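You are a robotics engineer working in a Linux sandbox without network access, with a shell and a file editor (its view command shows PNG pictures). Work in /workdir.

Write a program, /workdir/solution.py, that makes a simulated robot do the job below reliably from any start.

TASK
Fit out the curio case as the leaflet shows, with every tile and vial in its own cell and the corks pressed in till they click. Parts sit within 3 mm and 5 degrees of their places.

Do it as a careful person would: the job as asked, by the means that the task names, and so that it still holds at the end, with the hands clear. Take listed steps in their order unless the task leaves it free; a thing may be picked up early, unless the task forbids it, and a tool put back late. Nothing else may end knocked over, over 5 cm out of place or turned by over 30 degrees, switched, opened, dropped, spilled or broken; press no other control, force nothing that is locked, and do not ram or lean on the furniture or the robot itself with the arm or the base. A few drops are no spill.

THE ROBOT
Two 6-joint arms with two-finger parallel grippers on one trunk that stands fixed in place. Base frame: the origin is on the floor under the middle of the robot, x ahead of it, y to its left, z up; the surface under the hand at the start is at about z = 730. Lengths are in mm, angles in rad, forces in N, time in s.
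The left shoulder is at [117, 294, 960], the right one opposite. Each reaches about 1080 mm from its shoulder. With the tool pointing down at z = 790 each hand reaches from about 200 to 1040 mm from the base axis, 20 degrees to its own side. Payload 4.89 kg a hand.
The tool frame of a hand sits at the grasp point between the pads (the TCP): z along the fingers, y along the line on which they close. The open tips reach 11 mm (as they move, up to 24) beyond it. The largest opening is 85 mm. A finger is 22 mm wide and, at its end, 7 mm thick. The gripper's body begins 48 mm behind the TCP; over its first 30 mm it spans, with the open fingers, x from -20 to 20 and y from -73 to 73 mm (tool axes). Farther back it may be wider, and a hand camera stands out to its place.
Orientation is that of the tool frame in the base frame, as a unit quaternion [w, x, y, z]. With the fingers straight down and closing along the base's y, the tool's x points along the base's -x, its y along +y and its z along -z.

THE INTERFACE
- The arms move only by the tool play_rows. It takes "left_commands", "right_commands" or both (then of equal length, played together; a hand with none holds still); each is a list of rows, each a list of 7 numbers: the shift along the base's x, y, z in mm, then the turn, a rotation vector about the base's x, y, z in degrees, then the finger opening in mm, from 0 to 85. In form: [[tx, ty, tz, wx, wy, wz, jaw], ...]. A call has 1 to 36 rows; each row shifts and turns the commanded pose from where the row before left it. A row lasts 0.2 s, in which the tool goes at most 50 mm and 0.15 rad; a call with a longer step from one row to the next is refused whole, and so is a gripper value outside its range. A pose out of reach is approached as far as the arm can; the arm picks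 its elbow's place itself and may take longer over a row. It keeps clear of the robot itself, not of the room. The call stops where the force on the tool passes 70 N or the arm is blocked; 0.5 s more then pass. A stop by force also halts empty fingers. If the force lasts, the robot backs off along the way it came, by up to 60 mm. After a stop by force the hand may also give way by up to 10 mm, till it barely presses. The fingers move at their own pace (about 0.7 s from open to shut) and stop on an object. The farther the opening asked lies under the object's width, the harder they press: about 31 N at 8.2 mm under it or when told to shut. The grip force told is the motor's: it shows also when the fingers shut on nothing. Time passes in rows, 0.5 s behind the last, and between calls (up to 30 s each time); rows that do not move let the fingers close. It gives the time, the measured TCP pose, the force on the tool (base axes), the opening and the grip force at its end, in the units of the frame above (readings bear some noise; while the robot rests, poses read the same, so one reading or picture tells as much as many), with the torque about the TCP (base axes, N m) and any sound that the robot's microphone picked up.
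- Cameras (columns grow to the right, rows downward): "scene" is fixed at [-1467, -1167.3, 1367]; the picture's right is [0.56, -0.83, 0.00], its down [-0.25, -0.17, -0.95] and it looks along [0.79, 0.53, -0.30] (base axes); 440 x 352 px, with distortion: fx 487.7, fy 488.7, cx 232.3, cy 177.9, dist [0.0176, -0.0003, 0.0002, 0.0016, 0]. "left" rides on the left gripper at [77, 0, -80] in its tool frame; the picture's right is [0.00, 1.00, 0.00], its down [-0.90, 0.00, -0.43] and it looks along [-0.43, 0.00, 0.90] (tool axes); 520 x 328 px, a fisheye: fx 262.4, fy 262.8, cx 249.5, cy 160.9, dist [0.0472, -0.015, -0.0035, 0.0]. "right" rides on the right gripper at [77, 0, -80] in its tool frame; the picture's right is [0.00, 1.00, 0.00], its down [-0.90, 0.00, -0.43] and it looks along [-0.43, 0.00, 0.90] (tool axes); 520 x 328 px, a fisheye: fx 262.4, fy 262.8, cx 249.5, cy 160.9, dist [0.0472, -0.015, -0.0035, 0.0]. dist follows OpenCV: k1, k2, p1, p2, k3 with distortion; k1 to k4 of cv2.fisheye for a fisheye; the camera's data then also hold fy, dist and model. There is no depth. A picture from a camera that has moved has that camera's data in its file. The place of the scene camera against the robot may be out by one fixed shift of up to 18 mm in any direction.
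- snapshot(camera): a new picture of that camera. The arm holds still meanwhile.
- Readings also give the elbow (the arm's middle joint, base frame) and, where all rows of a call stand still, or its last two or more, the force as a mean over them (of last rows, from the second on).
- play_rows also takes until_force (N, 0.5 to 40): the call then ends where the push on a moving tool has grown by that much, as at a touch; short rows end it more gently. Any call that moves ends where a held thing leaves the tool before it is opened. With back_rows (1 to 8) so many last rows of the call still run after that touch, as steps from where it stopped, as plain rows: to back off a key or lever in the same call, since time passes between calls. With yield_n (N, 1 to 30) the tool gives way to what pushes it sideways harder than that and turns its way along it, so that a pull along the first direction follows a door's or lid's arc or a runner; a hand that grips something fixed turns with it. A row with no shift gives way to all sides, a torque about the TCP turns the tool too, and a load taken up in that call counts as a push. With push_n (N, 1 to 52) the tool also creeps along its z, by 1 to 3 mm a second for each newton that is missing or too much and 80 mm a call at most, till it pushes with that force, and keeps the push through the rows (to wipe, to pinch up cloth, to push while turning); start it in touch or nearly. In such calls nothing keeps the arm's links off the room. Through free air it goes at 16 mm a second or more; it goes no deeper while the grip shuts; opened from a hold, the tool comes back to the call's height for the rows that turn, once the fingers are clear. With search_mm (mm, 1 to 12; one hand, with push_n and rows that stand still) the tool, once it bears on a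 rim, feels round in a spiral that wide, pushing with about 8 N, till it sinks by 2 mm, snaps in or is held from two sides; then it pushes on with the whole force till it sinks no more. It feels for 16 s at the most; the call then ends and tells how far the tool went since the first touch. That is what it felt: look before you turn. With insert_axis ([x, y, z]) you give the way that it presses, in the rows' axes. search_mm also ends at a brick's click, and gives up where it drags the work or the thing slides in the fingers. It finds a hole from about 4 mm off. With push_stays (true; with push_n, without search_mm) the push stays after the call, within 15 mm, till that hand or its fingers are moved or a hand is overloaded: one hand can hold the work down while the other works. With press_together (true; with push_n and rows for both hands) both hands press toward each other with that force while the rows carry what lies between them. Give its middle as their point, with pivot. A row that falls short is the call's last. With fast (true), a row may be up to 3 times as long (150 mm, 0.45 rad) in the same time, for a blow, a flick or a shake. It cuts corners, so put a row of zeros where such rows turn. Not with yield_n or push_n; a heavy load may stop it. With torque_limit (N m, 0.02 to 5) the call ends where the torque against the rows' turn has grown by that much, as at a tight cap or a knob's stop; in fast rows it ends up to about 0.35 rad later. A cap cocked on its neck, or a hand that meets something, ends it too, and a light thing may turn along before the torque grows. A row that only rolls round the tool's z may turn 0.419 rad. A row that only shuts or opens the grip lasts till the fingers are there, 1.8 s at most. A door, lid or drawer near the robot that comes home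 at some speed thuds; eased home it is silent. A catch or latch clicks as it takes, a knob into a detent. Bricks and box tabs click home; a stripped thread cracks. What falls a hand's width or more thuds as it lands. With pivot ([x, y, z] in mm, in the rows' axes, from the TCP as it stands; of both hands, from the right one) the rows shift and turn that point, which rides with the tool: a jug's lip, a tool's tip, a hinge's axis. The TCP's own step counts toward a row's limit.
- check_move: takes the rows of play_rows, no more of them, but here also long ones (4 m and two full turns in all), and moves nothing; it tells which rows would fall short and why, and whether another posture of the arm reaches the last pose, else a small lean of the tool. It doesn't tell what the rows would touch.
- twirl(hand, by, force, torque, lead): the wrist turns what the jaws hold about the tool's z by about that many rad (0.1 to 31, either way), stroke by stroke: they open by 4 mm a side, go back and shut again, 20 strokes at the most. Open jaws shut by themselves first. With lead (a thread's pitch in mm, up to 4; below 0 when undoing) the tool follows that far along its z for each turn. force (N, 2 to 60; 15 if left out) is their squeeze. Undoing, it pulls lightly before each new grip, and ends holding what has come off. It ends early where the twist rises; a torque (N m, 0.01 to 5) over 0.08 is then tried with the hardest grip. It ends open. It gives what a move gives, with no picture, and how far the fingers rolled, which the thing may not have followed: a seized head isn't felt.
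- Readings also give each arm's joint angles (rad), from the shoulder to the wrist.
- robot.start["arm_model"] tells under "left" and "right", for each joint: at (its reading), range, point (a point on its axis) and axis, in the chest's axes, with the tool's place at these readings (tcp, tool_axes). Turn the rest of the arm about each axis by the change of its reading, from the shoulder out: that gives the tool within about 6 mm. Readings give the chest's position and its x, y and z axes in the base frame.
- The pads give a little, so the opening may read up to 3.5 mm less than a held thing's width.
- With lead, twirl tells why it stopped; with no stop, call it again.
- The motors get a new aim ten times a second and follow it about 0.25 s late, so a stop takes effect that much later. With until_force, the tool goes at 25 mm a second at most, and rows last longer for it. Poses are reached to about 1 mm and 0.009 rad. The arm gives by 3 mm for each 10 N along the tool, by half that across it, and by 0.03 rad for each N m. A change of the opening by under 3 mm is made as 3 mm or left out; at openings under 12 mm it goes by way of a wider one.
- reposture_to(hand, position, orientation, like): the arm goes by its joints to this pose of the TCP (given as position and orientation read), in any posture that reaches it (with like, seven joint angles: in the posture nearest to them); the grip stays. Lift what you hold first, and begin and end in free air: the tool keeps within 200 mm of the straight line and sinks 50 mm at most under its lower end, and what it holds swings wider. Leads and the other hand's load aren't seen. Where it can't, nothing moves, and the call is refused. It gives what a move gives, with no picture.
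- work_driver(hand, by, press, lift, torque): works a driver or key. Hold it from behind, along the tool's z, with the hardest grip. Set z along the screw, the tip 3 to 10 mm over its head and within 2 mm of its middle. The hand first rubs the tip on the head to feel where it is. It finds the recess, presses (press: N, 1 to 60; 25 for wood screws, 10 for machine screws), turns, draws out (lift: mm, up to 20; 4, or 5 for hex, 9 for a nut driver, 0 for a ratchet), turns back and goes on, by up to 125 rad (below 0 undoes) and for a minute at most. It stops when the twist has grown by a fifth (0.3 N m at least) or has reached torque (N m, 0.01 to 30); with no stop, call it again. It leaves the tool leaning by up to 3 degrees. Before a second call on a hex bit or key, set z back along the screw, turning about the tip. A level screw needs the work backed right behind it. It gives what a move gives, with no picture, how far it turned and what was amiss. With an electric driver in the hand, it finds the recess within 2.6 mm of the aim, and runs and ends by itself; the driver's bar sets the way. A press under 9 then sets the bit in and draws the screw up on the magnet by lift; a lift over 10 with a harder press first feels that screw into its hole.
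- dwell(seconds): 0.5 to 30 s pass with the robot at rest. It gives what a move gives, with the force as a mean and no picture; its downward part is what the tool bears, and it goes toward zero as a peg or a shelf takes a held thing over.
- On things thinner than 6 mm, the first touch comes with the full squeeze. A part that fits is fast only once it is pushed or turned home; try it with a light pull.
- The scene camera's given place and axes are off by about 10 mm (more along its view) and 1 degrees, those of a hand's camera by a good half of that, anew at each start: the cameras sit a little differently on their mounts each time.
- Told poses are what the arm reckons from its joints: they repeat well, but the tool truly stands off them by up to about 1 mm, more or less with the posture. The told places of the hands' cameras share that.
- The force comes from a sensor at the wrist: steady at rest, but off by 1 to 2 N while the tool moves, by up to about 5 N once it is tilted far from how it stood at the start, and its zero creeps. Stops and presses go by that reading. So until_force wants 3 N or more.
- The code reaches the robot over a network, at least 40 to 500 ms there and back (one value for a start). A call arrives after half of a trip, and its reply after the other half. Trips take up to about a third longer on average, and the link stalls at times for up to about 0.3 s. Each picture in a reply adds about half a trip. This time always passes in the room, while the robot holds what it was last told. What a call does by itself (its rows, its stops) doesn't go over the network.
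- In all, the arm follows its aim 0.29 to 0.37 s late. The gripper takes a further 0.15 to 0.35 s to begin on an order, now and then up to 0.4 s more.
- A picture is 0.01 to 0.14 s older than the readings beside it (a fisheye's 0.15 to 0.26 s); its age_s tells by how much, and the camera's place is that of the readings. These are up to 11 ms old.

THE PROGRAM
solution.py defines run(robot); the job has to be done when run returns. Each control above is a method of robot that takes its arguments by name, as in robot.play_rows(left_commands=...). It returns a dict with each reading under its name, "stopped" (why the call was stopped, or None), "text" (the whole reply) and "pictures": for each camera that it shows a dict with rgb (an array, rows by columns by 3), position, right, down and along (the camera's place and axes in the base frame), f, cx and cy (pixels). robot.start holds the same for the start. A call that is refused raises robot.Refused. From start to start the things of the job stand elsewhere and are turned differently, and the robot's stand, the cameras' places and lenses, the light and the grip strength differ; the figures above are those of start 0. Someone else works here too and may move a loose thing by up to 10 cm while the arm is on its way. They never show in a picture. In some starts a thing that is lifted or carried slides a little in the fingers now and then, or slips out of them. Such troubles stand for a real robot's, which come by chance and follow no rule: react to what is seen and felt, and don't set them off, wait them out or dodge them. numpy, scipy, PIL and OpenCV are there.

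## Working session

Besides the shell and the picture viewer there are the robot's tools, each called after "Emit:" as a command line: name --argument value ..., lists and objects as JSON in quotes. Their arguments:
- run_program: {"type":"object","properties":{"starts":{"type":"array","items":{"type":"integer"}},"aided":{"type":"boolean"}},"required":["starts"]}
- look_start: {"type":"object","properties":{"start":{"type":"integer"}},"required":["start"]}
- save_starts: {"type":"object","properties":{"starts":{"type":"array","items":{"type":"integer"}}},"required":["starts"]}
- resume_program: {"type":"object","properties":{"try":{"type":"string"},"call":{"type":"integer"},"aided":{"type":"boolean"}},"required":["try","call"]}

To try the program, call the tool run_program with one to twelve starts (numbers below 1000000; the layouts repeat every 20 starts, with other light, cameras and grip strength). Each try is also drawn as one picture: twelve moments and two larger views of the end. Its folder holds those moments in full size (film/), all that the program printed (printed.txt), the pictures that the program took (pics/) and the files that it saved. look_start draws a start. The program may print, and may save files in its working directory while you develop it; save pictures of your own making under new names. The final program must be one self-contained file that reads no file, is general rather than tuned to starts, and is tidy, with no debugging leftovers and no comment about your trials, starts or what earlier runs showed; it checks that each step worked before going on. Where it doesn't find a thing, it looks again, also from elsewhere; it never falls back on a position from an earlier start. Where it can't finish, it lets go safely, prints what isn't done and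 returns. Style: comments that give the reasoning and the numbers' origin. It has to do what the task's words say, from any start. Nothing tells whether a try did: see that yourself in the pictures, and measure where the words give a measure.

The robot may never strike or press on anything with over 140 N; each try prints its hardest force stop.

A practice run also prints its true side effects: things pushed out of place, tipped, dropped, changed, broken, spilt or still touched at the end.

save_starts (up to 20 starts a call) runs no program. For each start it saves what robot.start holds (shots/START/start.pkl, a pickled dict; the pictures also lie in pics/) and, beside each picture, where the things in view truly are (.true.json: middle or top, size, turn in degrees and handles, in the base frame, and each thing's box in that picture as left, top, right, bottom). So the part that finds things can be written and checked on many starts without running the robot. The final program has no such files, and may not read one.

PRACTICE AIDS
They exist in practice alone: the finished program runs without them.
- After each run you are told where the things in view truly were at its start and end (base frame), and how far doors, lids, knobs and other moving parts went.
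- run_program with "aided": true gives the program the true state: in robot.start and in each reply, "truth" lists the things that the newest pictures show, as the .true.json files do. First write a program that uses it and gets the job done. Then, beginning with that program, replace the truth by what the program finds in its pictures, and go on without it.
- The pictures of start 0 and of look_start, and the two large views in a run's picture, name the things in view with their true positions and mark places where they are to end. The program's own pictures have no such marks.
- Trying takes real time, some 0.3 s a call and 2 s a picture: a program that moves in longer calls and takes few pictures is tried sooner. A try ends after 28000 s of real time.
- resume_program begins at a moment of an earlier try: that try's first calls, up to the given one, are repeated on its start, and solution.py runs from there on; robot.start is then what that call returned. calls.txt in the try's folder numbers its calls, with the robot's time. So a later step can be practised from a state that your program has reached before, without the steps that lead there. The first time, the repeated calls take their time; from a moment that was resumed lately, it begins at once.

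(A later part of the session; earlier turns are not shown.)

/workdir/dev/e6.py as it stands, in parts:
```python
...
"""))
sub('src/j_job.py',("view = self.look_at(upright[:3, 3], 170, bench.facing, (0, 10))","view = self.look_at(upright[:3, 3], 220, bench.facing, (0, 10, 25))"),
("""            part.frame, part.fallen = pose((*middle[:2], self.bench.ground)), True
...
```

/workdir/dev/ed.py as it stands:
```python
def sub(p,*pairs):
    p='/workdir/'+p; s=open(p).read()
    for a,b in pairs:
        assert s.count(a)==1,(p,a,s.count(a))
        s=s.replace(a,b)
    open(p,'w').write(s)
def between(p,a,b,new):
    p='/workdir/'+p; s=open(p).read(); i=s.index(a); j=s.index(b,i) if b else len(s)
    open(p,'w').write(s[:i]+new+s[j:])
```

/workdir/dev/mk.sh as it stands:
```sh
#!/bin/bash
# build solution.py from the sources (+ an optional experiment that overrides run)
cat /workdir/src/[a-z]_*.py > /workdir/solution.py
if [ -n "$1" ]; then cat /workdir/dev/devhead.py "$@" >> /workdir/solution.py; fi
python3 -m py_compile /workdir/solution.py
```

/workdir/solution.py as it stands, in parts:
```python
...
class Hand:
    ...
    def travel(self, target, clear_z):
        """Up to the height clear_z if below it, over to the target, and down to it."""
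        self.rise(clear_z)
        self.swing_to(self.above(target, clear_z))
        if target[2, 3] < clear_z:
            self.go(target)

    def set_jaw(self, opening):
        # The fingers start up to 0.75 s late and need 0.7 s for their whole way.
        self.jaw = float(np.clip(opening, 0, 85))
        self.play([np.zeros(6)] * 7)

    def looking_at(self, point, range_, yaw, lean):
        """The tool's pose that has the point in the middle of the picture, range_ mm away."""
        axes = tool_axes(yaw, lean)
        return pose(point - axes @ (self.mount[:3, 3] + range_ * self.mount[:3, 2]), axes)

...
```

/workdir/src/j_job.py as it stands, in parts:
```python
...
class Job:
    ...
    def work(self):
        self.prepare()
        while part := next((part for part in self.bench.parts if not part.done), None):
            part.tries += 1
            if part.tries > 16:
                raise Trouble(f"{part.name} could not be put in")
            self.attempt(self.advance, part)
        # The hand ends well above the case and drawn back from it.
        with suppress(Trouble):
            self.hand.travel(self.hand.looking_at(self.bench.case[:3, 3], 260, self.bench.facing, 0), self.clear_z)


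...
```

View /workdir/pics/v.png

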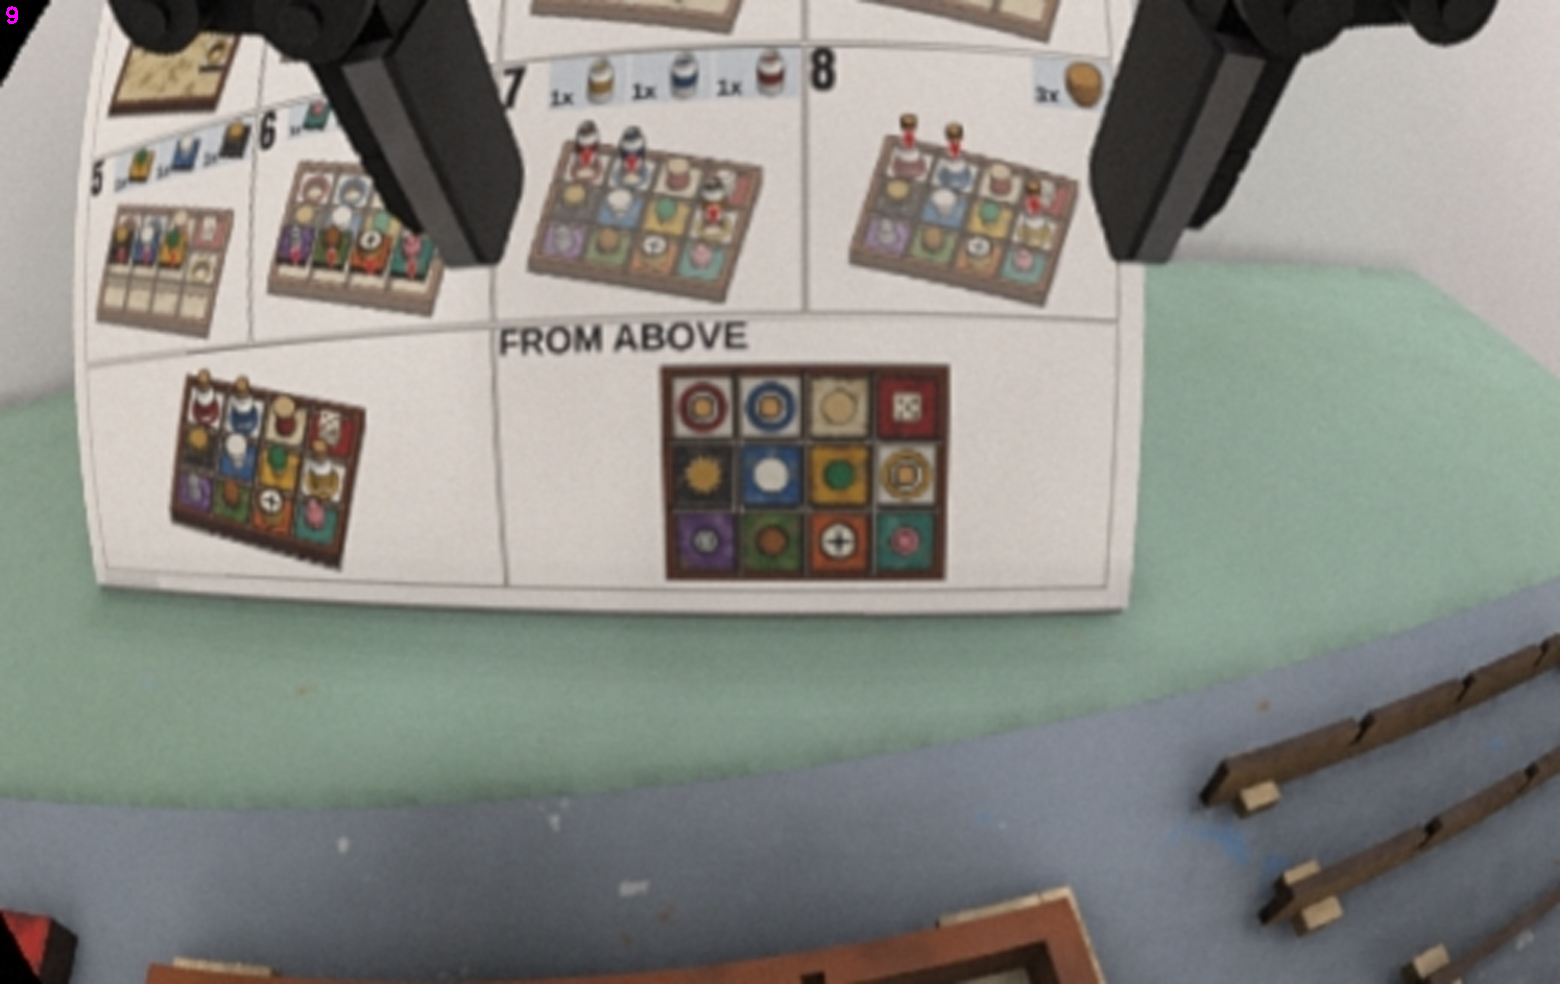

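```bash
cd /workdir/dev; cat > /tmp/e.py <<'EOF'
from ed import *
sub('src/j_job.py',("""        # The hand ends well above the case and drawn back from it.
        with suppress(Trouble):
            self.hand.travel(self.hand.looking_at(self.bench.case[:3, 3], 260, self.bench.facing, 0), self.clear_z)
""","""        # The hand ends open, well above the case.
        with suppress(Trouble):
            self.hand.travel(self.hand.looking_at(self.bench.case[:3, 3], 260, self.bench.facing, 0), self.clear_z)
            self.hand.set_jaw(85)
"""))
EOF
PYTHONPATH=. python3 /tmp/e.py; ./mk.sh; cd ..; awk 'length>120{print FNR": "length}' solution.py; grep -nE "open\(|pickle|truth|TRACE|start [0-9]|trial|debug" solution.py; wc -l solution.py; md5sum solution.py; cp solution.py dev/final_candidate.py
```

```text
2110 solution.py
eef4b2599dcfe5eb42d1c7c2cc9963d6  solution.py
```

Emit:
run_program --starts '[120059,230060,340061,450062,560063,670064,780065,890066,910067,100068]'

```text
start 120059: the program ran to its end; ended at 1161 s after 533 calls; force stops 0; side effects: none; picture: runs/037_start120059/film.png
truly, at the start (base frame, mm): short divider middle [554.0, -521.0, 751.0], turned -135.0 degrees; short divider middle [580.0, -547.0, 751.0], turned -135.0 degrees; short divider middle [606.0, -573.0, 751.0], turned -135.0 degrees; long divider middle [632.0, -599.0, 751.0], turned -135.0 degrees; long divider middle [659.0, -626.0, 751.0], turned -135.0 degrees; cream reel tile middle [940.0, -56.0, 762.0], turned -128.0 degrees; red die tile middle [948.0, -290.0, 758.0], turned -133.0 degrees; black cog tile middle [884.0, -113.0, 758.0], turned -138.0 degrees; blue knob tile middle [1001.0, -116.0, 762.0], turned -130.0 degrees; yellow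 marble tile middle [827.0, -169.0, 762.0], turned -135.0 degrees; purple thimble tile middle [944.0, -173.0, 760.0], turned -140.0 degrees; green acorn tile middle [1061.0, -176.0, 764.0], turned -132.0 degrees; orange compass tile middle [888.0, -229.0, 757.0], turned -137.0 degrees; teal bead tile middle [1004.0, -233.0, 761.0], turned -129.0 degrees; red pigment vial middle [523.0, -452.0, 767.0], turned -135.0 degrees; blue pigment vial middle [481.0, -495.0, 767.0], turned -135.0 degrees
truly, at the end (base frame, mm): short divider middle [771.0, -368.0, 755.0], turned 135.0 degrees; short divider middle [806.0, -332.0, 755.0], turned 135.0 degrees; short divider middle [736.0, -403.0, 755.0], turned 135.0 degrees; long divider middle [753.0, -350.0, 755.0], turned -135.0 degrees; long divider middle [789.0, -385.0, 755.0], turned -135.0 degrees; cream reel tile middle [789.0, -421.0, 766.0], turned -134.0 degrees; red die tile middle [753.0, -456.0, 762.0], turned -136.0 degrees; black cog tile middle [824.0, -314.0, 762.0], turned -135.0 degrees; blue knob tile middle [788.0, -351.0, 766.0], turned -135.0 degrees; yellow marble tile middle [753.0, -385.0, 766.0], turned -135.0 degrees; purple thimble tile middle [789.0, -279.0, 764.0], turned -136.0 degrees; green acorn tile middle [752.0, -315.0, 768.0], turned -135.0 degrees; orange compass tile middle [718.0, -350.0, 761.0], turned -135.0 degrees; teal bead tile middle [683.0, -386.0, 765.0], turned -135.0 degrees; red pigment vial middle [860.0, -350.0, 771.0], turned -135.0 degrees; blue pigment vial middle [825.0, -385.0, 771.0], turned -135.0 degrees
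The case is fitted out.

start 230060: the program ran to its end; ended at 1418 s after 532 calls; force stops 0; side effects: none; picture: runs/037_start230060/film.png
truly, at the start (base frame, mm): short divider middle [554.0, -521.0, 751.0], turned -135.0 degrees; short divider middle [580.0, -547.0, 751.0], turned -135.0 degrees; short divider middle [606.0, -573.0, 751.0], turned -135.0 degrees; long divider middle [632.0, -599.0, 751.0], turned -135.0 degrees; long divider middle [659.0, -626.0, 751.0], turned -135.0 degrees; cream reel tile middle [940.0, -56.0, 762.0], turned -128.0 degrees; red die tile middle [948.0, -290.0, 758.0], turned -133.0 degrees; black cog tile middle [884.0, -113.0, 758.0], turned -138.0 degrees; blue knob tile middle [1001.0, -116.0, 762.0], turned -130.0 degrees; yellow marble tile middle [827.0, -169.0, 762.0], turned -135.0 degrees; purple thimble tile middle [944.0, -173.0, 760.0], turned -140.0 degrees; green acorn tile middle [1061.0, -176.0, 764.0], turned -132.0 degrees; orange compass tile middle [888.0, -229.0, 757.0], turned -137.0 degrees; teal bead tile middle [1004.0, -233.0, 761.0], turned -129.0 degrees; red pigment vial middle [523.0, -452.0, 767.0], turned -135.0 degrees; blue pigment vial middle [481.0, -495.0, 767.0], turned -135.0 degrees
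truly, at the end (base frame, mm): short divider middle [736.0, -403.0, 755.0], turned 135.0 degrees; short divider middle [806.0, -332.0, 755.0], turned 135.0 degrees; short divider middle [771.0, -368.0, 755.0], turned 135.0 degrees; long divider middle [753.0, -350.0, 755.0], turned -135.0 degrees; long divider middle [789.0, -385.0, 755.0], turned -135.0 degrees; cream reel tile middle [790.0, -421.0, 766.0], turned -135.0 degrees; red die tile middle [753.0, -456.0, 762.0], turned -135.0 degrees; black cog tile middle [825.0, -315.0, 762.0], turned -135.0 degrees; blue knob tile middle [789.0, -350.0, 766.0], turned -135.0 degrees; yellow marble tile middle [753.0, -385.0, 766.0], turned -135.0 degrees; purple thimble tile middle [789.0, -279.0, 764.0], turned -135.0 degrees; green acorn tile middle [753.0, -315.0, 768.0], turned -135.0 degrees; orange compass tile middle [718.0, -350.0, 761.0], turned -135.0 degrees; teal bead tile middle [682.0, -385.0, 765.0], turned -135.0 degrees; red pigment vial middle [860.0, -350.0, 771.0], turned -135.0 degrees; blue pigment vial middle [825.0, -385.0, 771.0], turned -135.0 degrees
The case is fitted out.

start 340061: the program ran to its end; ended at 1340 s after 544 calls; force stops 0; side effects: none; picture: runs/037_start340061/film.png
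truly, at the start (base frame, mm): short divider middle [554.0, -521.0, 751.0], turned -135.0 degrees; short divider middle [580.0, -547.0, 751.0], turned -135.0 degrees; short divider middle [606.0, -573.0, 751.0], turned -135.0 degrees; long divider middle [632.0, -599.0, 751.0], turned -135.0 degrees; long divider middle [659.0, -626.0, 751.0], turned -135.0 degrees; cream reel tile middle [940.0, -56.0, 762.0], turned -128.0 degrees; red die tile middle [948.0, -290.0, 758.0], turned -133.0 degrees; black cog tile middle [884.0, -113.0, 758.0], turned -138.0 degrees; blue knob tile middle [1001.0, -116.0, 762.0], turned -130.0 degrees; yellow marble tile middle [827.0, -169.0, 762.0], turned -135.0 degrees; purple thimble tile middle [944.0, -173.0, 760.0], turned -140.0 degrees; green acorn tile middle [1061.0, -176.0, 764.0], turned -132.0 degrees; orange compass tile middle [888.0, -229.0, 757.0], turned -137.0 degrees; teal bead tile middle [1004.0, -233.0, 761.0], turned -129.0 degrees; red pigment vial middle [523.0, -452.0, 767.0], turned -135.0 degrees; blue pigment vial middle [481.0, -495.0, 767.0], turned -135.0 degrees
truly, at the end (base frame, mm): short divider middle [771.0, -367.0, 755.0], turned 135.0 degrees; short divider middle [806.0, -331.0, 755.0], turned 135.0 degrees; short divider middle [736.0, -402.0, 755.0], turned 135.0 degrees; long divider middle [789.0, -385.0, 755.0], turned -135.0 degrees; long divider middle [753.0, -349.0, 755.0], turned -135.0 degrees; cream reel tile middle [789.0, -420.0, 766.0], turned -135.0 degrees; red die tile middle [754.0, -455.0, 762.0], turned -135.0 degrees; black cog tile middle [824.0, -314.0, 762.0], turned -134.0 degrees; blue knob tile middle [789.0, -350.0, 766.0], turned -137.0 degrees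; yellow marble tile middle [754.0, -385.0, 766.0], turned -135.0 degrees; purple thimble tile middle [789.0, -279.0, 764.0], turned -135.0 degrees; green acorn tile middle [754.0, -314.0, 768.0], turned -136.0 degrees; orange compass tile middle [718.0, -350.0, 761.0], turned -135.0 degrees; teal bead tile middle [683.0, -385.0, 765.0], turned -135.0 degrees; red pigment vial middle [860.0, -349.0, 771.0], turned -133.0 degrees; blue pigment vial middle [825.0, -384.0, 771.0], turned -135.0 degrees
the tile for row 3, column 4: it did not look to be where it had been seen
The case is fitted out.

start 450062: the program ran to its end; ended at 1622 s after 675 calls; force stops 0; side effects: none; picture: runs/037_start450062/film.png
truly, at the start (base frame, mm): short divider middle [554.0, -521.0, 751.0], turned -135.0 degrees; short divider middle [580.0, -547.0, 751.0], turned -135.0 degrees; short divider middle [606.0, -573.0, 751.0], turned -135.0 degrees; long divider middle [632.0, -599.0, 751.0], turned -135.0 degrees; long divider middle [659.0, -626.0, 751.0], turned -135.0 degrees; cream reel tile middle [940.0, -56.0, 762.0], turned -128.0 degrees; red die tile middle [948.0, -290.0, 758.0], turned -133.0 degrees; black cog tile middle [884.0, -113.0, 758.0], turned -138.0 degrees; blue knob tile middle [1001.0, -116.0, 762.0], turned -130.0 degrees; yellow marble tile middle [827.0, -169.0, 762.0], turned -135.0 degrees; purple thimble tile middle [944.0, -173.0, 760.0], turned -140.0 degrees; green acorn tile middle [1061.0, -176.0, 764.0], turned -132.0 degrees; orange compass tile middle [888.0, -229.0, 757.0], turned -137.0 degrees; teal bead tile middle [1004.0, -233.0, 761.0], turned -129.0 degrees; red pigment vial middle [523.0, -452.0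, 767.0], turned -135.0 degrees; blue pigment vial middle [481.0, -495.0, 767.0], turned -135.0 degrees
truly, at the end (base frame, mm): short divider middle [736.0, -403.0, 755.0], turned 135.0 degrees; short divider middle [806.0, -332.0, 755.0], turned 135.0 degrees; short divider middle [771.0, -367.0, 755.0], turned 135.0 degrees; long divider middle [789.0, -385.0, 755.0], turned -135.0 degrees; long divider middle [754.0, -350.0, 755.0], turned -135.0 degrees; cream reel tile middle [790.0, -420.0, 766.0], turned -135.0 degrees; red die tile middle [754.0, -456.0, 762.0], turned -135.0 degrees; black cog tile middle [824.0, -314.0, 762.0], turned -134.0 degrees; blue knob tile middle [789.0, -350.0, 766.0], turned -136.0 degrees; yellow marble tile middle [754.0, -385.0, 766.0], turned -135.0 degrees; purple thimble tile middle [788.0, -279.0, 764.0], turned -135.0 degrees; green acorn tile middle [754.0, -315.0, 768.0], turned -135.0 degrees; orange compass tile middle [718.0, -351.0, 761.0], turned -135.0 degrees; teal bead tile middle [684.0, -386.0, 765.0], turned -135.0 degrees; red pigment vial middle [860.0, -350.0, 771.0], turned -135.0 degrees; blue pigment vial middle [825.0, -385.0, 771.0], turned -135.0 degrees
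the tile for row 3, column 2: it slipped out of the fingers
the cork for row 1, column 2: it slipped out of the fingers
The case is fitted out.

start 560063: the program ran to its end; ended at 1348 s after 532 calls; force stops 0; side effects: none; picture: runs/037_start560063/film.png
truly, at the start (base frame, mm): short divider middle [554.0, -521.0, 751.0], turned -135.0 degrees; short divider middle [580.0, -547.0, 751.0], turned -135.0 degrees; short divider middle [606.0, -573.0, 751.0], turned -135.0 degrees; long divider middle [632.0, -599.0, 751.0], turned -135.0 degrees; long divider middle [659.0, -626.0, 751.0], turned -135.0 degrees; cream reel tile middle [940.0, -56.0, 762.0], turned -128.0 degrees; red die tile middle [948.0, -290.0, 758.0], turned -133.0 degrees; black cog tile middle [884.0, -113.0, 758.0], turned -138.0 degrees; blue knob tile middle [1001.0, -116.0, 762.0], turned -130.0 degrees; yellow marble tile middle [827.0, -169.0, 762.0], turned -135.0 degrees; purple thimble tile middle [944.0, -173.0, 760.0], turned -140.0 degrees; green acorn tile middle [1061.0, -176.0, 764.0], turned -132.0 degrees; orange compass tile middle [888.0, -229.0, 757.0], turned -137.0 degrees; teal bead tile middle [1004.0, -233.0, 761.0], turned -129.0 degrees; red pigment vial middle [523.0, -452.0, 767.0], turned -135.0 degrees; blue pigment vial middle [481.0, -495.0, 767.0], turned -135.0 degrees
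truly, at the end (base frame, mm): short divider middle [736.0, -402.0, 755.0], turned 135.0 degrees; short divider middle [771.0, -367.0, 755.0], turned 135.0 degrees; short divider middle [806.0, -331.0, 755.0], turned 135.0 degrees; long divider middle [789.0, -384.0, 755.0], turned -135.0 degrees; long divider middle [753.0, -349.0, 755.0], turned -135.0 degrees; cream reel tile middle [788.0, -420.0, 766.0], turned -135.0 degrees; red die tile middle [753.0, -456.0, 762.0], turned -135.0 degrees; black cog tile middle [824.0, -315.0, 762.0], turned -135.0 degrees; blue knob tile middle [789.0, -349.0, 766.0], turned -135.0 degrees; yellow marble tile middle [754.0, -384.0, 766.0], turned -134.0 degrees; purple thimble tile middle [789.0, -279.0, 764.0], turned -135.0 degrees; green acorn tile middle [753.0, -314.0, 768.0], turned -135.0 degrees; orange compass tile middle [718.0, -349.0, 761.0], turned -135.0 degrees; teal bead tile middle [683.0, -384.0, 765.0], turned -135.0 degrees; red pigment vial middle [860.0, -349.0, 771.0], turned -135.0 degrees; blue pigment vial middle [825.0, -384.0, 771.0], turned -135.0 degrees
The case is fitted out.

start 670064: the program ran to its end; ended at 1210 s after 541 calls; force stops 0; side effects: none; picture: runs/037_start670064/film.png
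truly, at the start (base frame, mm): short divider middle [554.0, -521.0, 751.0], turned -135.0 degrees; short divider middle [580.0, -547.0, 751.0], turned -135.0 degrees; short divider middle [606.0, -573.0, 751.0], turned -135.0 degrees; long divider middle [632.0, -599.0, 751.0], turned -135.0 degrees; long divider middle [659.0, -626.0, 751.0], turned -135.0 degrees; cream reel tile middle [940.0, -56.0, 762.0], turned -128.0 degrees; red die tile middle [948.0, -290.0, 758.0], turned -133.0 degrees; black cog tile middle [884.0, -113.0, 758.0], turned -138.0 degrees; blue knob tile middle [1001.0, -116.0, 762.0], turned -130.0 degrees; yellow marble tile middle [827.0, -169.0, 762.0], turned -135.0 degrees; purple thimble tile middle [944.0, -173.0, 760.0], turned -140.0 degrees; green acorn tile middle [1061.0, -176.0, 764.0], turned -132.0 degrees; orange compass tile middle [888.0, -229.0, 757.0], turned -137.0 degrees; teal bead tile middle [1004.0, -233.0, 761.0], turned -129.0 degrees; red pigment vial middle [523.0, -452.0, 767.0], turned -135.0 degrees; blue pigment vial middle [481.0, -495.0, 767.0], turned -135.0 degrees
truly, at the end (base frame, mm): short divider middle [736.0, -403.0, 755.0], turned 135.0 degrees; short divider middle [806.0, -331.0, 755.0], turned 135.0 degrees; short divider middle [771.0, -367.0, 755.0], turned 135.0 degrees; long divider middle [754.0, -349.0, 755.0], turned -135.0 degrees; long divider middle [789.0, -385.0, 755.0], turned -135.0 degrees; cream reel tile middle [789.0, -421.0, 766.0], turned -135.0 degrees; red die tile middle [753.0, -455.0, 762.0], turned -135.0 degrees; black cog tile middle [824.0, -314.0, 762.0], turned -133.0 degrees; blue knob tile middle [789.0, -349.0, 766.0], turned -136.0 degrees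; yellow marble tile middle [754.0, -384.0, 766.0], turned -135.0 degrees; purple thimble tile middle [789.0, -280.0, 764.0], turned -135.0 degrees; green acorn tile middle [753.0, -314.0, 768.0], turned -135.0 degrees; orange compass tile middle [718.0, -349.0, 761.0], turned -135.0 degrees; teal bead tile middle [683.0, -385.0, 765.0], turned -135.0 degrees; red pigment vial middle [860.0, -349.0, 771.0], turned -135.0 degrees; blue pigment vial middle [825.0, -384.0, 771.0], turned -135.0 degrees
the tile for row 3, column 4: it did not look to be where it had been seen
The case is fitted out.

start 780065: the program ran to its end; ended at 1821 s after 740 calls; force stops 0; side effects: none; picture: runs/037_start780065/film.png
truly, at the start (base frame, mm): short divider middle [554.0, -521.0, 751.0], turned -135.0 degrees; short divider middle [580.0, -547.0, 751.0], turned -135.0 degrees; short divider middle [606.0, -573.0, 751.0], turned -135.0 degrees; long divider middle [632.0, -599.0, 751.0], turned -135.0 degrees; long divider middle [659.0, -626.0, 751.0], turned -135.0 degrees; cream reel tile middle [940.0, -56.0, 762.0], turned -128.0 degrees; red die tile middle [948.0, -290.0, 758.0], turned -133.0 degrees; black cog tile middle [884.0, -113.0, 758.0], turned -138.0 degrees; blue knob tile middle [1001.0, -116.0, 762.0], turned -130.0 degrees; yellow marble tile middle [827.0, -169.0, 762.0], turned -135.0 degrees; purple thimble tile middle [944.0, -173.0, 760.0], turned -140.0 degrees; green acorn tile middle [1061.0, -176.0, 764.0], turned -132.0 degrees; orange compass tile middle [888.0, -229.0, 757.0], turned -137.0 degrees; teal bead tile middle [1004.0, -233.0, 761.0], turned -129.0 degrees; red pigment vial middle [523.0, -452.0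, 767.0], turned -135.0 degrees; blue pigment vial middle [481.0, -495.0, 767.0], turned -135.0 degrees
truly, at the end (base frame, mm): short divider middle [807.0, -332.0, 755.0], turned 135.0 degrees; short divider middle [736.0, -403.0, 755.0], turned 135.0 degrees; short divider middle [771.0, -368.0, 755.0], turned 135.0 degrees; long divider middle [789.0, -385.0, 755.0], turned -135.0 degrees; long divider middle [754.0, -350.0, 755.0], turned -135.0 degrees; cream reel tile middle [790.0, -421.0, 766.0], turned -134.0 degrees; red die tile middle [754.0, -457.0, 762.0], turned -134.0 degrees; black cog tile middle [824.0, -314.0, 762.0], turned -133.0 degrees; blue knob tile middle [789.0, -350.0, 766.0], turned -135.0 degrees; yellow marble tile middle [754.0, -386.0, 766.0], turned -135.0 degrees; purple thimble tile middle [789.0, -279.0, 764.0], turned -135.0 degrees; green acorn tile middle [754.0, -315.0, 768.0], turned -136.0 degrees; orange compass tile middle [718.0, -350.0, 761.0], turned -135.0 degrees; teal bead tile middle [684.0, -386.0, 765.0], turned -135.0 degrees; red pigment vial middle [860.0, -350.0, 771.0], turned -134.0 degrees; blue pigment vial middle [825.0, -385.0, 771.0], turned -136.0 degrees
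a short divider: it slipped out of the fingers
a short divider: the fingers did not shut on it
a short divider: a part that was in the way has been set aside
the tile for row 1, column 4: it slipped out of the fingers
the tile for row 3, column 4: it slipped out of the fingers
The case is fitted out.

start 890066: the program ran to its end; ended at 1245 s after 532 calls; force stops 0; side effects: none; picture: runs/037_start890066/film.png
truly, at the start (base frame, mm): short divider middle [554.0, -521.0, 751.0], turned -135.0 degrees; short divider middle [580.0, -547.0, 751.0], turned -135.0 degrees; short divider middle [606.0, -573.0, 751.0], turned -135.0 degrees; long divider middle [632.0, -599.0, 751.0], turned -135.0 degrees; long divider middle [659.0, -626.0, 751.0], turned -135.0 degrees; cream reel tile middle [940.0, -56.0, 762.0], turned -128.0 degrees; red die tile middle [948.0, -290.0, 758.0], turned -133.0 degrees; black cog tile middle [884.0, -113.0, 758.0], turned -138.0 degrees; blue knob tile middle [1001.0, -116.0, 762.0], turned -130.0 degrees; yellow marble tile middle [827.0, -169.0, 762.0], turned -135.0 degrees; purple thimble tile middle [944.0, -173.0, 760.0], turned -140.0 degrees; green acorn tile middle [1061.0, -176.0, 764.0], turned -132.0 degrees; orange compass tile middle [888.0, -229.0, 757.0], turned -137.0 degrees; teal bead tile middle [1004.0, -233.0, 761.0], turned -129.0 degrees; red pigment vial middle [523.0, -452.0, 767.0], turned -135.0 degrees; blue pigment vial middle [481.0, -495.0, 767.0], turned -135.0 degrees
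truly, at the end (base frame, mm): short divider middle [736.0, -403.0, 755.0], turned 135.0 degrees; short divider middle [806.0, -332.0, 755.0], turned 135.0 degrees; short divider middle [771.0, -367.0, 755.0], turned 135.0 degrees; long divider middle [789.0, -385.0, 755.0], turned -135.0 degrees; long divider middle [753.0, -350.0, 755.0], turned -135.0 degrees; cream reel tile middle [790.0, -421.0, 766.0], turned -135.0 degrees; red die tile middle [755.0, -455.0, 762.0], turned -135.0 degrees; black cog tile middle [823.0, -315.0, 762.0], turned -134.0 degrees; blue knob tile middle [789.0, -350.0, 766.0], turned -135.0 degrees; yellow marble tile middle [753.0, -384.0, 766.0], turned -135.0 degrees; purple thimble tile middle [789.0, -279.0, 764.0], turned -135.0 degrees; green acorn tile middle [754.0, -314.0, 768.0], turned -134.0 degrees; orange compass tile middle [718.0, -350.0, 761.0], turned -135.0 degrees; teal bead tile middle [684.0, -385.0, 765.0], turned -135.0 degrees; red pigment vial middle [860.0, -349.0, 771.0], turned -134.0 degrees; blue pigment vial middle [825.0, -385.0, 771.0], turned -135.0 degrees
The case is fitted out.

start 910067: the program ran to its end; ended at 1347 s after 529 calls; force stops 0; side effects: none; picture: runs/037_start910067/film.png
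truly, at the start (base frame, mm): short divider middle [554.0, -521.0, 751.0], turned -135.0 degrees; short divider middle [580.0, -547.0, 751.0], turned -135.0 degrees; short divider middle [606.0, -573.0, 751.0], turned -135.0 degrees; long divider middle [632.0, -599.0, 751.0], turned -135.0 degrees; long divider middle [659.0, -626.0, 751.0], turned -135.0 degrees; cream reel tile middle [940.0, -56.0, 762.0], turned -128.0 degrees; red die tile middle [948.0, -290.0, 758.0], turned -133.0 degrees; black cog tile middle [884.0, -113.0, 758.0], turned -138.0 degrees; blue knob tile middle [1001.0, -116.0, 762.0], turned -130.0 degrees; yellow marble tile middle [827.0, -169.0, 762.0], turned -135.0 degrees; purple thimble tile middle [944.0, -173.0, 760.0], turned -140.0 degrees; green acorn tile middle [1061.0, -176.0, 764.0], turned -132.0 degrees; orange compass tile middle [888.0, -229.0, 757.0], turned -137.0 degrees; teal bead tile middle [1004.0, -233.0, 761.0], turned -129.0 degrees; red pigment vial middle [523.0, -452.0, 767.0], turned -135.0 degrees; blue pigment vial middle [481.0, -495.0, 767.0], turned -135.0 degrees
truly, at the end (base frame, mm): short divider middle [770.0, -368.0, 755.0], turned 135.0 degrees; short divider middle [806.0, -332.0, 755.0], turned 135.0 degrees; short divider middle [736.0, -403.0, 755.0], turned 135.0 degrees; long divider middle [753.0, -350.0, 755.0], turned -135.0 degrees; long divider middle [789.0, -385.0, 755.0], turned -135.0 degrees; cream reel tile middle [789.0, -421.0, 766.0], turned -134.0 degrees; red die tile middle [754.0, -456.0, 762.0], turned -135.0 degrees; black cog tile middle [823.0, -315.0, 762.0], turned -135.0 degrees; blue knob tile middle [789.0, -350.0, 766.0], turned -135.0 degrees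; yellow marble tile middle [753.0, -386.0, 766.0], turned -135.0 degrees; purple thimble tile middle [788.0, -280.0, 764.0], turned -135.0 degrees; green acorn tile middle [752.0, -316.0, 768.0], turned -135.0 degrees; orange compass tile middle [718.0, -350.0, 761.0], turned -135.0 degrees; teal bead tile middle [684.0, -385.0, 765.0], turned -135.0 degrees; red pigment vial middle [860.0, -350.0, 771.0], turned -135.0 degrees; blue pigment vial middle [824.0, -385.0, 771.0], turned -135.0 degrees
The case is fitted out.

start 100068: the program ran to its end; ended at 1286 s after 542 calls; force stops 0; side effects: none; picture: runs/037_start100068/film.png
truly, at the start (base frame, mm): short divider middle [554.0, -521.0, 751.0], turned -135.0 degrees; short divider middle [580.0, -547.0, 751.0], turned -135.0 degrees; short divider middle [606.0, -573.0, 751.0], turned -135.0 degrees; long divider middle [632.0, -599.0, 751.0], turned -135.0 degrees; long divider middle [659.0, -626.0, 751.0], turned -135.0 degrees; cream reel tile middle [940.0, -56.0, 762.0], turned -128.0 degrees; red die tile middle [948.0, -290.0, 758.0], turned -133.0 degrees; black cog tile middle [884.0, -113.0, 758.0], turned -138.0 degrees; blue knob tile middle [1001.0, -116.0, 762.0], turned -130.0 degrees; yellow marble tile middle [827.0, -169.0, 762.0], turned -135.0 degrees; purple thimble tile middle [944.0, -173.0, 760.0], turned -140.0 degrees; green acorn tile middle [1061.0, -176.0, 764.0], turned -132.0 degrees; orange compass tile middle [888.0, -229.0, 757.0], turned -137.0 degrees; teal bead tile middle [1004.0, -233.0, 761.0], turned -129.0 degrees; red pigment vial middle [523.0, -452.0, 767.0], turned -135.0 degrees; blue pigment vial middle [481.0, -495.0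, 767.0], turned -135.0 degrees
truly, at the end (base frame, mm): short divider middle [736.0, -403.0, 755.0], turned 135.0 degrees; short divider middle [806.0, -332.0, 755.0], turned 135.0 degrees; short divider middle [771.0, -368.0, 755.0], turned 135.0 degrees; long divider middle [789.0, -385.0, 755.0], turned -135.0 degrees; long divider middle [753.0, -350.0, 755.0], turned -135.0 degrees; cream reel tile middle [789.0, -420.0, 766.0], turned -135.0 degrees; red die tile middle [754.0, -456.0, 762.0], turned -134.0 degrees; black cog tile middle [824.0, -315.0, 762.0], turned -135.0 degrees; blue knob tile middle [789.0, -350.0, 766.0], turned -134.0 degrees; yellow marble tile middle [754.0, -385.0, 766.0], turned -135.0 degrees; purple thimble tile middle [789.0, -280.0, 764.0], turned -135.0 degrees; green acorn tile middle [753.0, -315.0, 768.0], turned -135.0 degrees; orange compass tile middle [718.0, -350.0, 761.0], turned -134.0 degrees; teal bead tile middle [684.0, -385.0, 765.0], turned -135.0 degrees; red pigment vial middle [860.0, -349.0, 771.0], turned -134.0 degrees; blue pigment vial middle [825.0, -385.0, 771.0], turned -135.0 degrees
the tile for row 1, column 3: it did not look to be where it had been seen
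The case is fitted out.
```

```bash
cd /workdir; md5sum solution.py dev/final_candidate.py; wc -l solution.py; cd dev; cat ends.py; python3 ends.py 037; ls -la /workdir/pics/v.png
```

```text
eef4b2599dcfe5eb42d1c7c2cc9963d6  solution.py
eef4b2599dcfe5eb42d1c7c2cc9963d6  dev/final_candidate.py
2110 solution.py
import sys,glob
from PIL import Image,ImageDraw
fs=sorted(glob.glob(f'/workdir/runs/{sys.argv[1]}_*/film.png')); n=len(fs); c=4; w,h=400,300
out=Image.new('RGB',(c*w,-(-n//c)*h))
for i,f in enumerate(fs):
    im=Image.open(f).crop((760,650,1160,950)); ImageDraw.Draw(im).text((4,4),f.split('/')[3],fill=(255,255,255)); out.paste(im,(i%c*w,i//c*h))
out.save('/workdir/pics/v.png')
-rw-r--r-- 1 agent agent 1626441 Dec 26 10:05 /workdir/pics/v.png
```

View /workdir/pics/v.png

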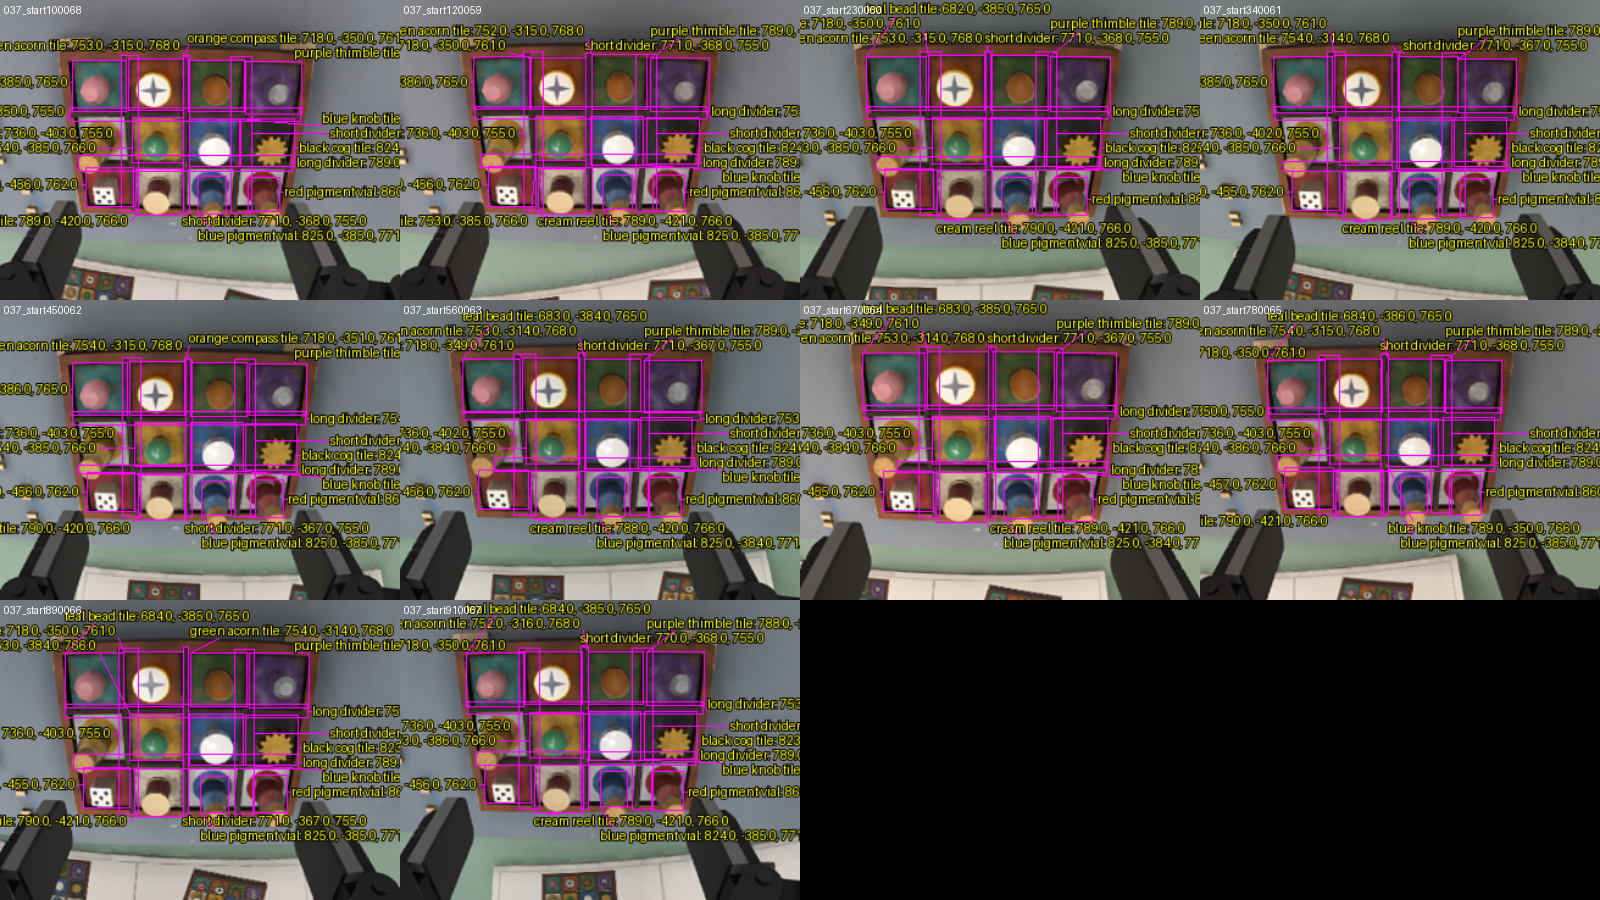

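```bash
cd /workdir/runs; for d in 037_*; do echo "== $d"; cat $d/printed.txt | tail -15; done; ls 037_* | head -30
```

```text
== 037_start100068
the tile for row 1, column 3: it did not look to be where it had been seen
The case is fitted out.
== 037_start120059
The case is fitted out.
== 037_start230060
The case is fitted out.
== 037_start340061
the tile for row 3, column 4: it did not look to be where it had been seen
The case is fitted out.
== 037_start450062
the tile for row 3, column 2: it slipped out of the fingers
the cork for row 1, column 2: it slipped out of the fingers
The case is fitted out.
== 037_start560063
The case is fitted out.
== 037_start670064
the tile for row 3, column 4: it did not look to be where it had been seen
The case is fitted out.
== 037_start780065
a short divider: it slipped out of the fingers
a short divider: the fingers did not shut on it
a short divider: a part that was in the way has been set aside
the tile for row 1, column 4: it slipped out of the fingers
the tile for row 3, column 4: it slipped out of the fingers
The case is fitted out.
== 037_start890066
The case is fitted out.
== 037_start910067
The case is fitted out.
037_start100068:
calls.txt
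film
film.png
pics
printed.txt
solution.py

037_start120059:
calls.txt
film
film.png
pics
printed.txt
solution.py

037_start230060:
calls.txt
film
film.png
pics
printed.txt
solution.py

037_start340061:
calls.txt
film
film.png
pics
printed.txt
```

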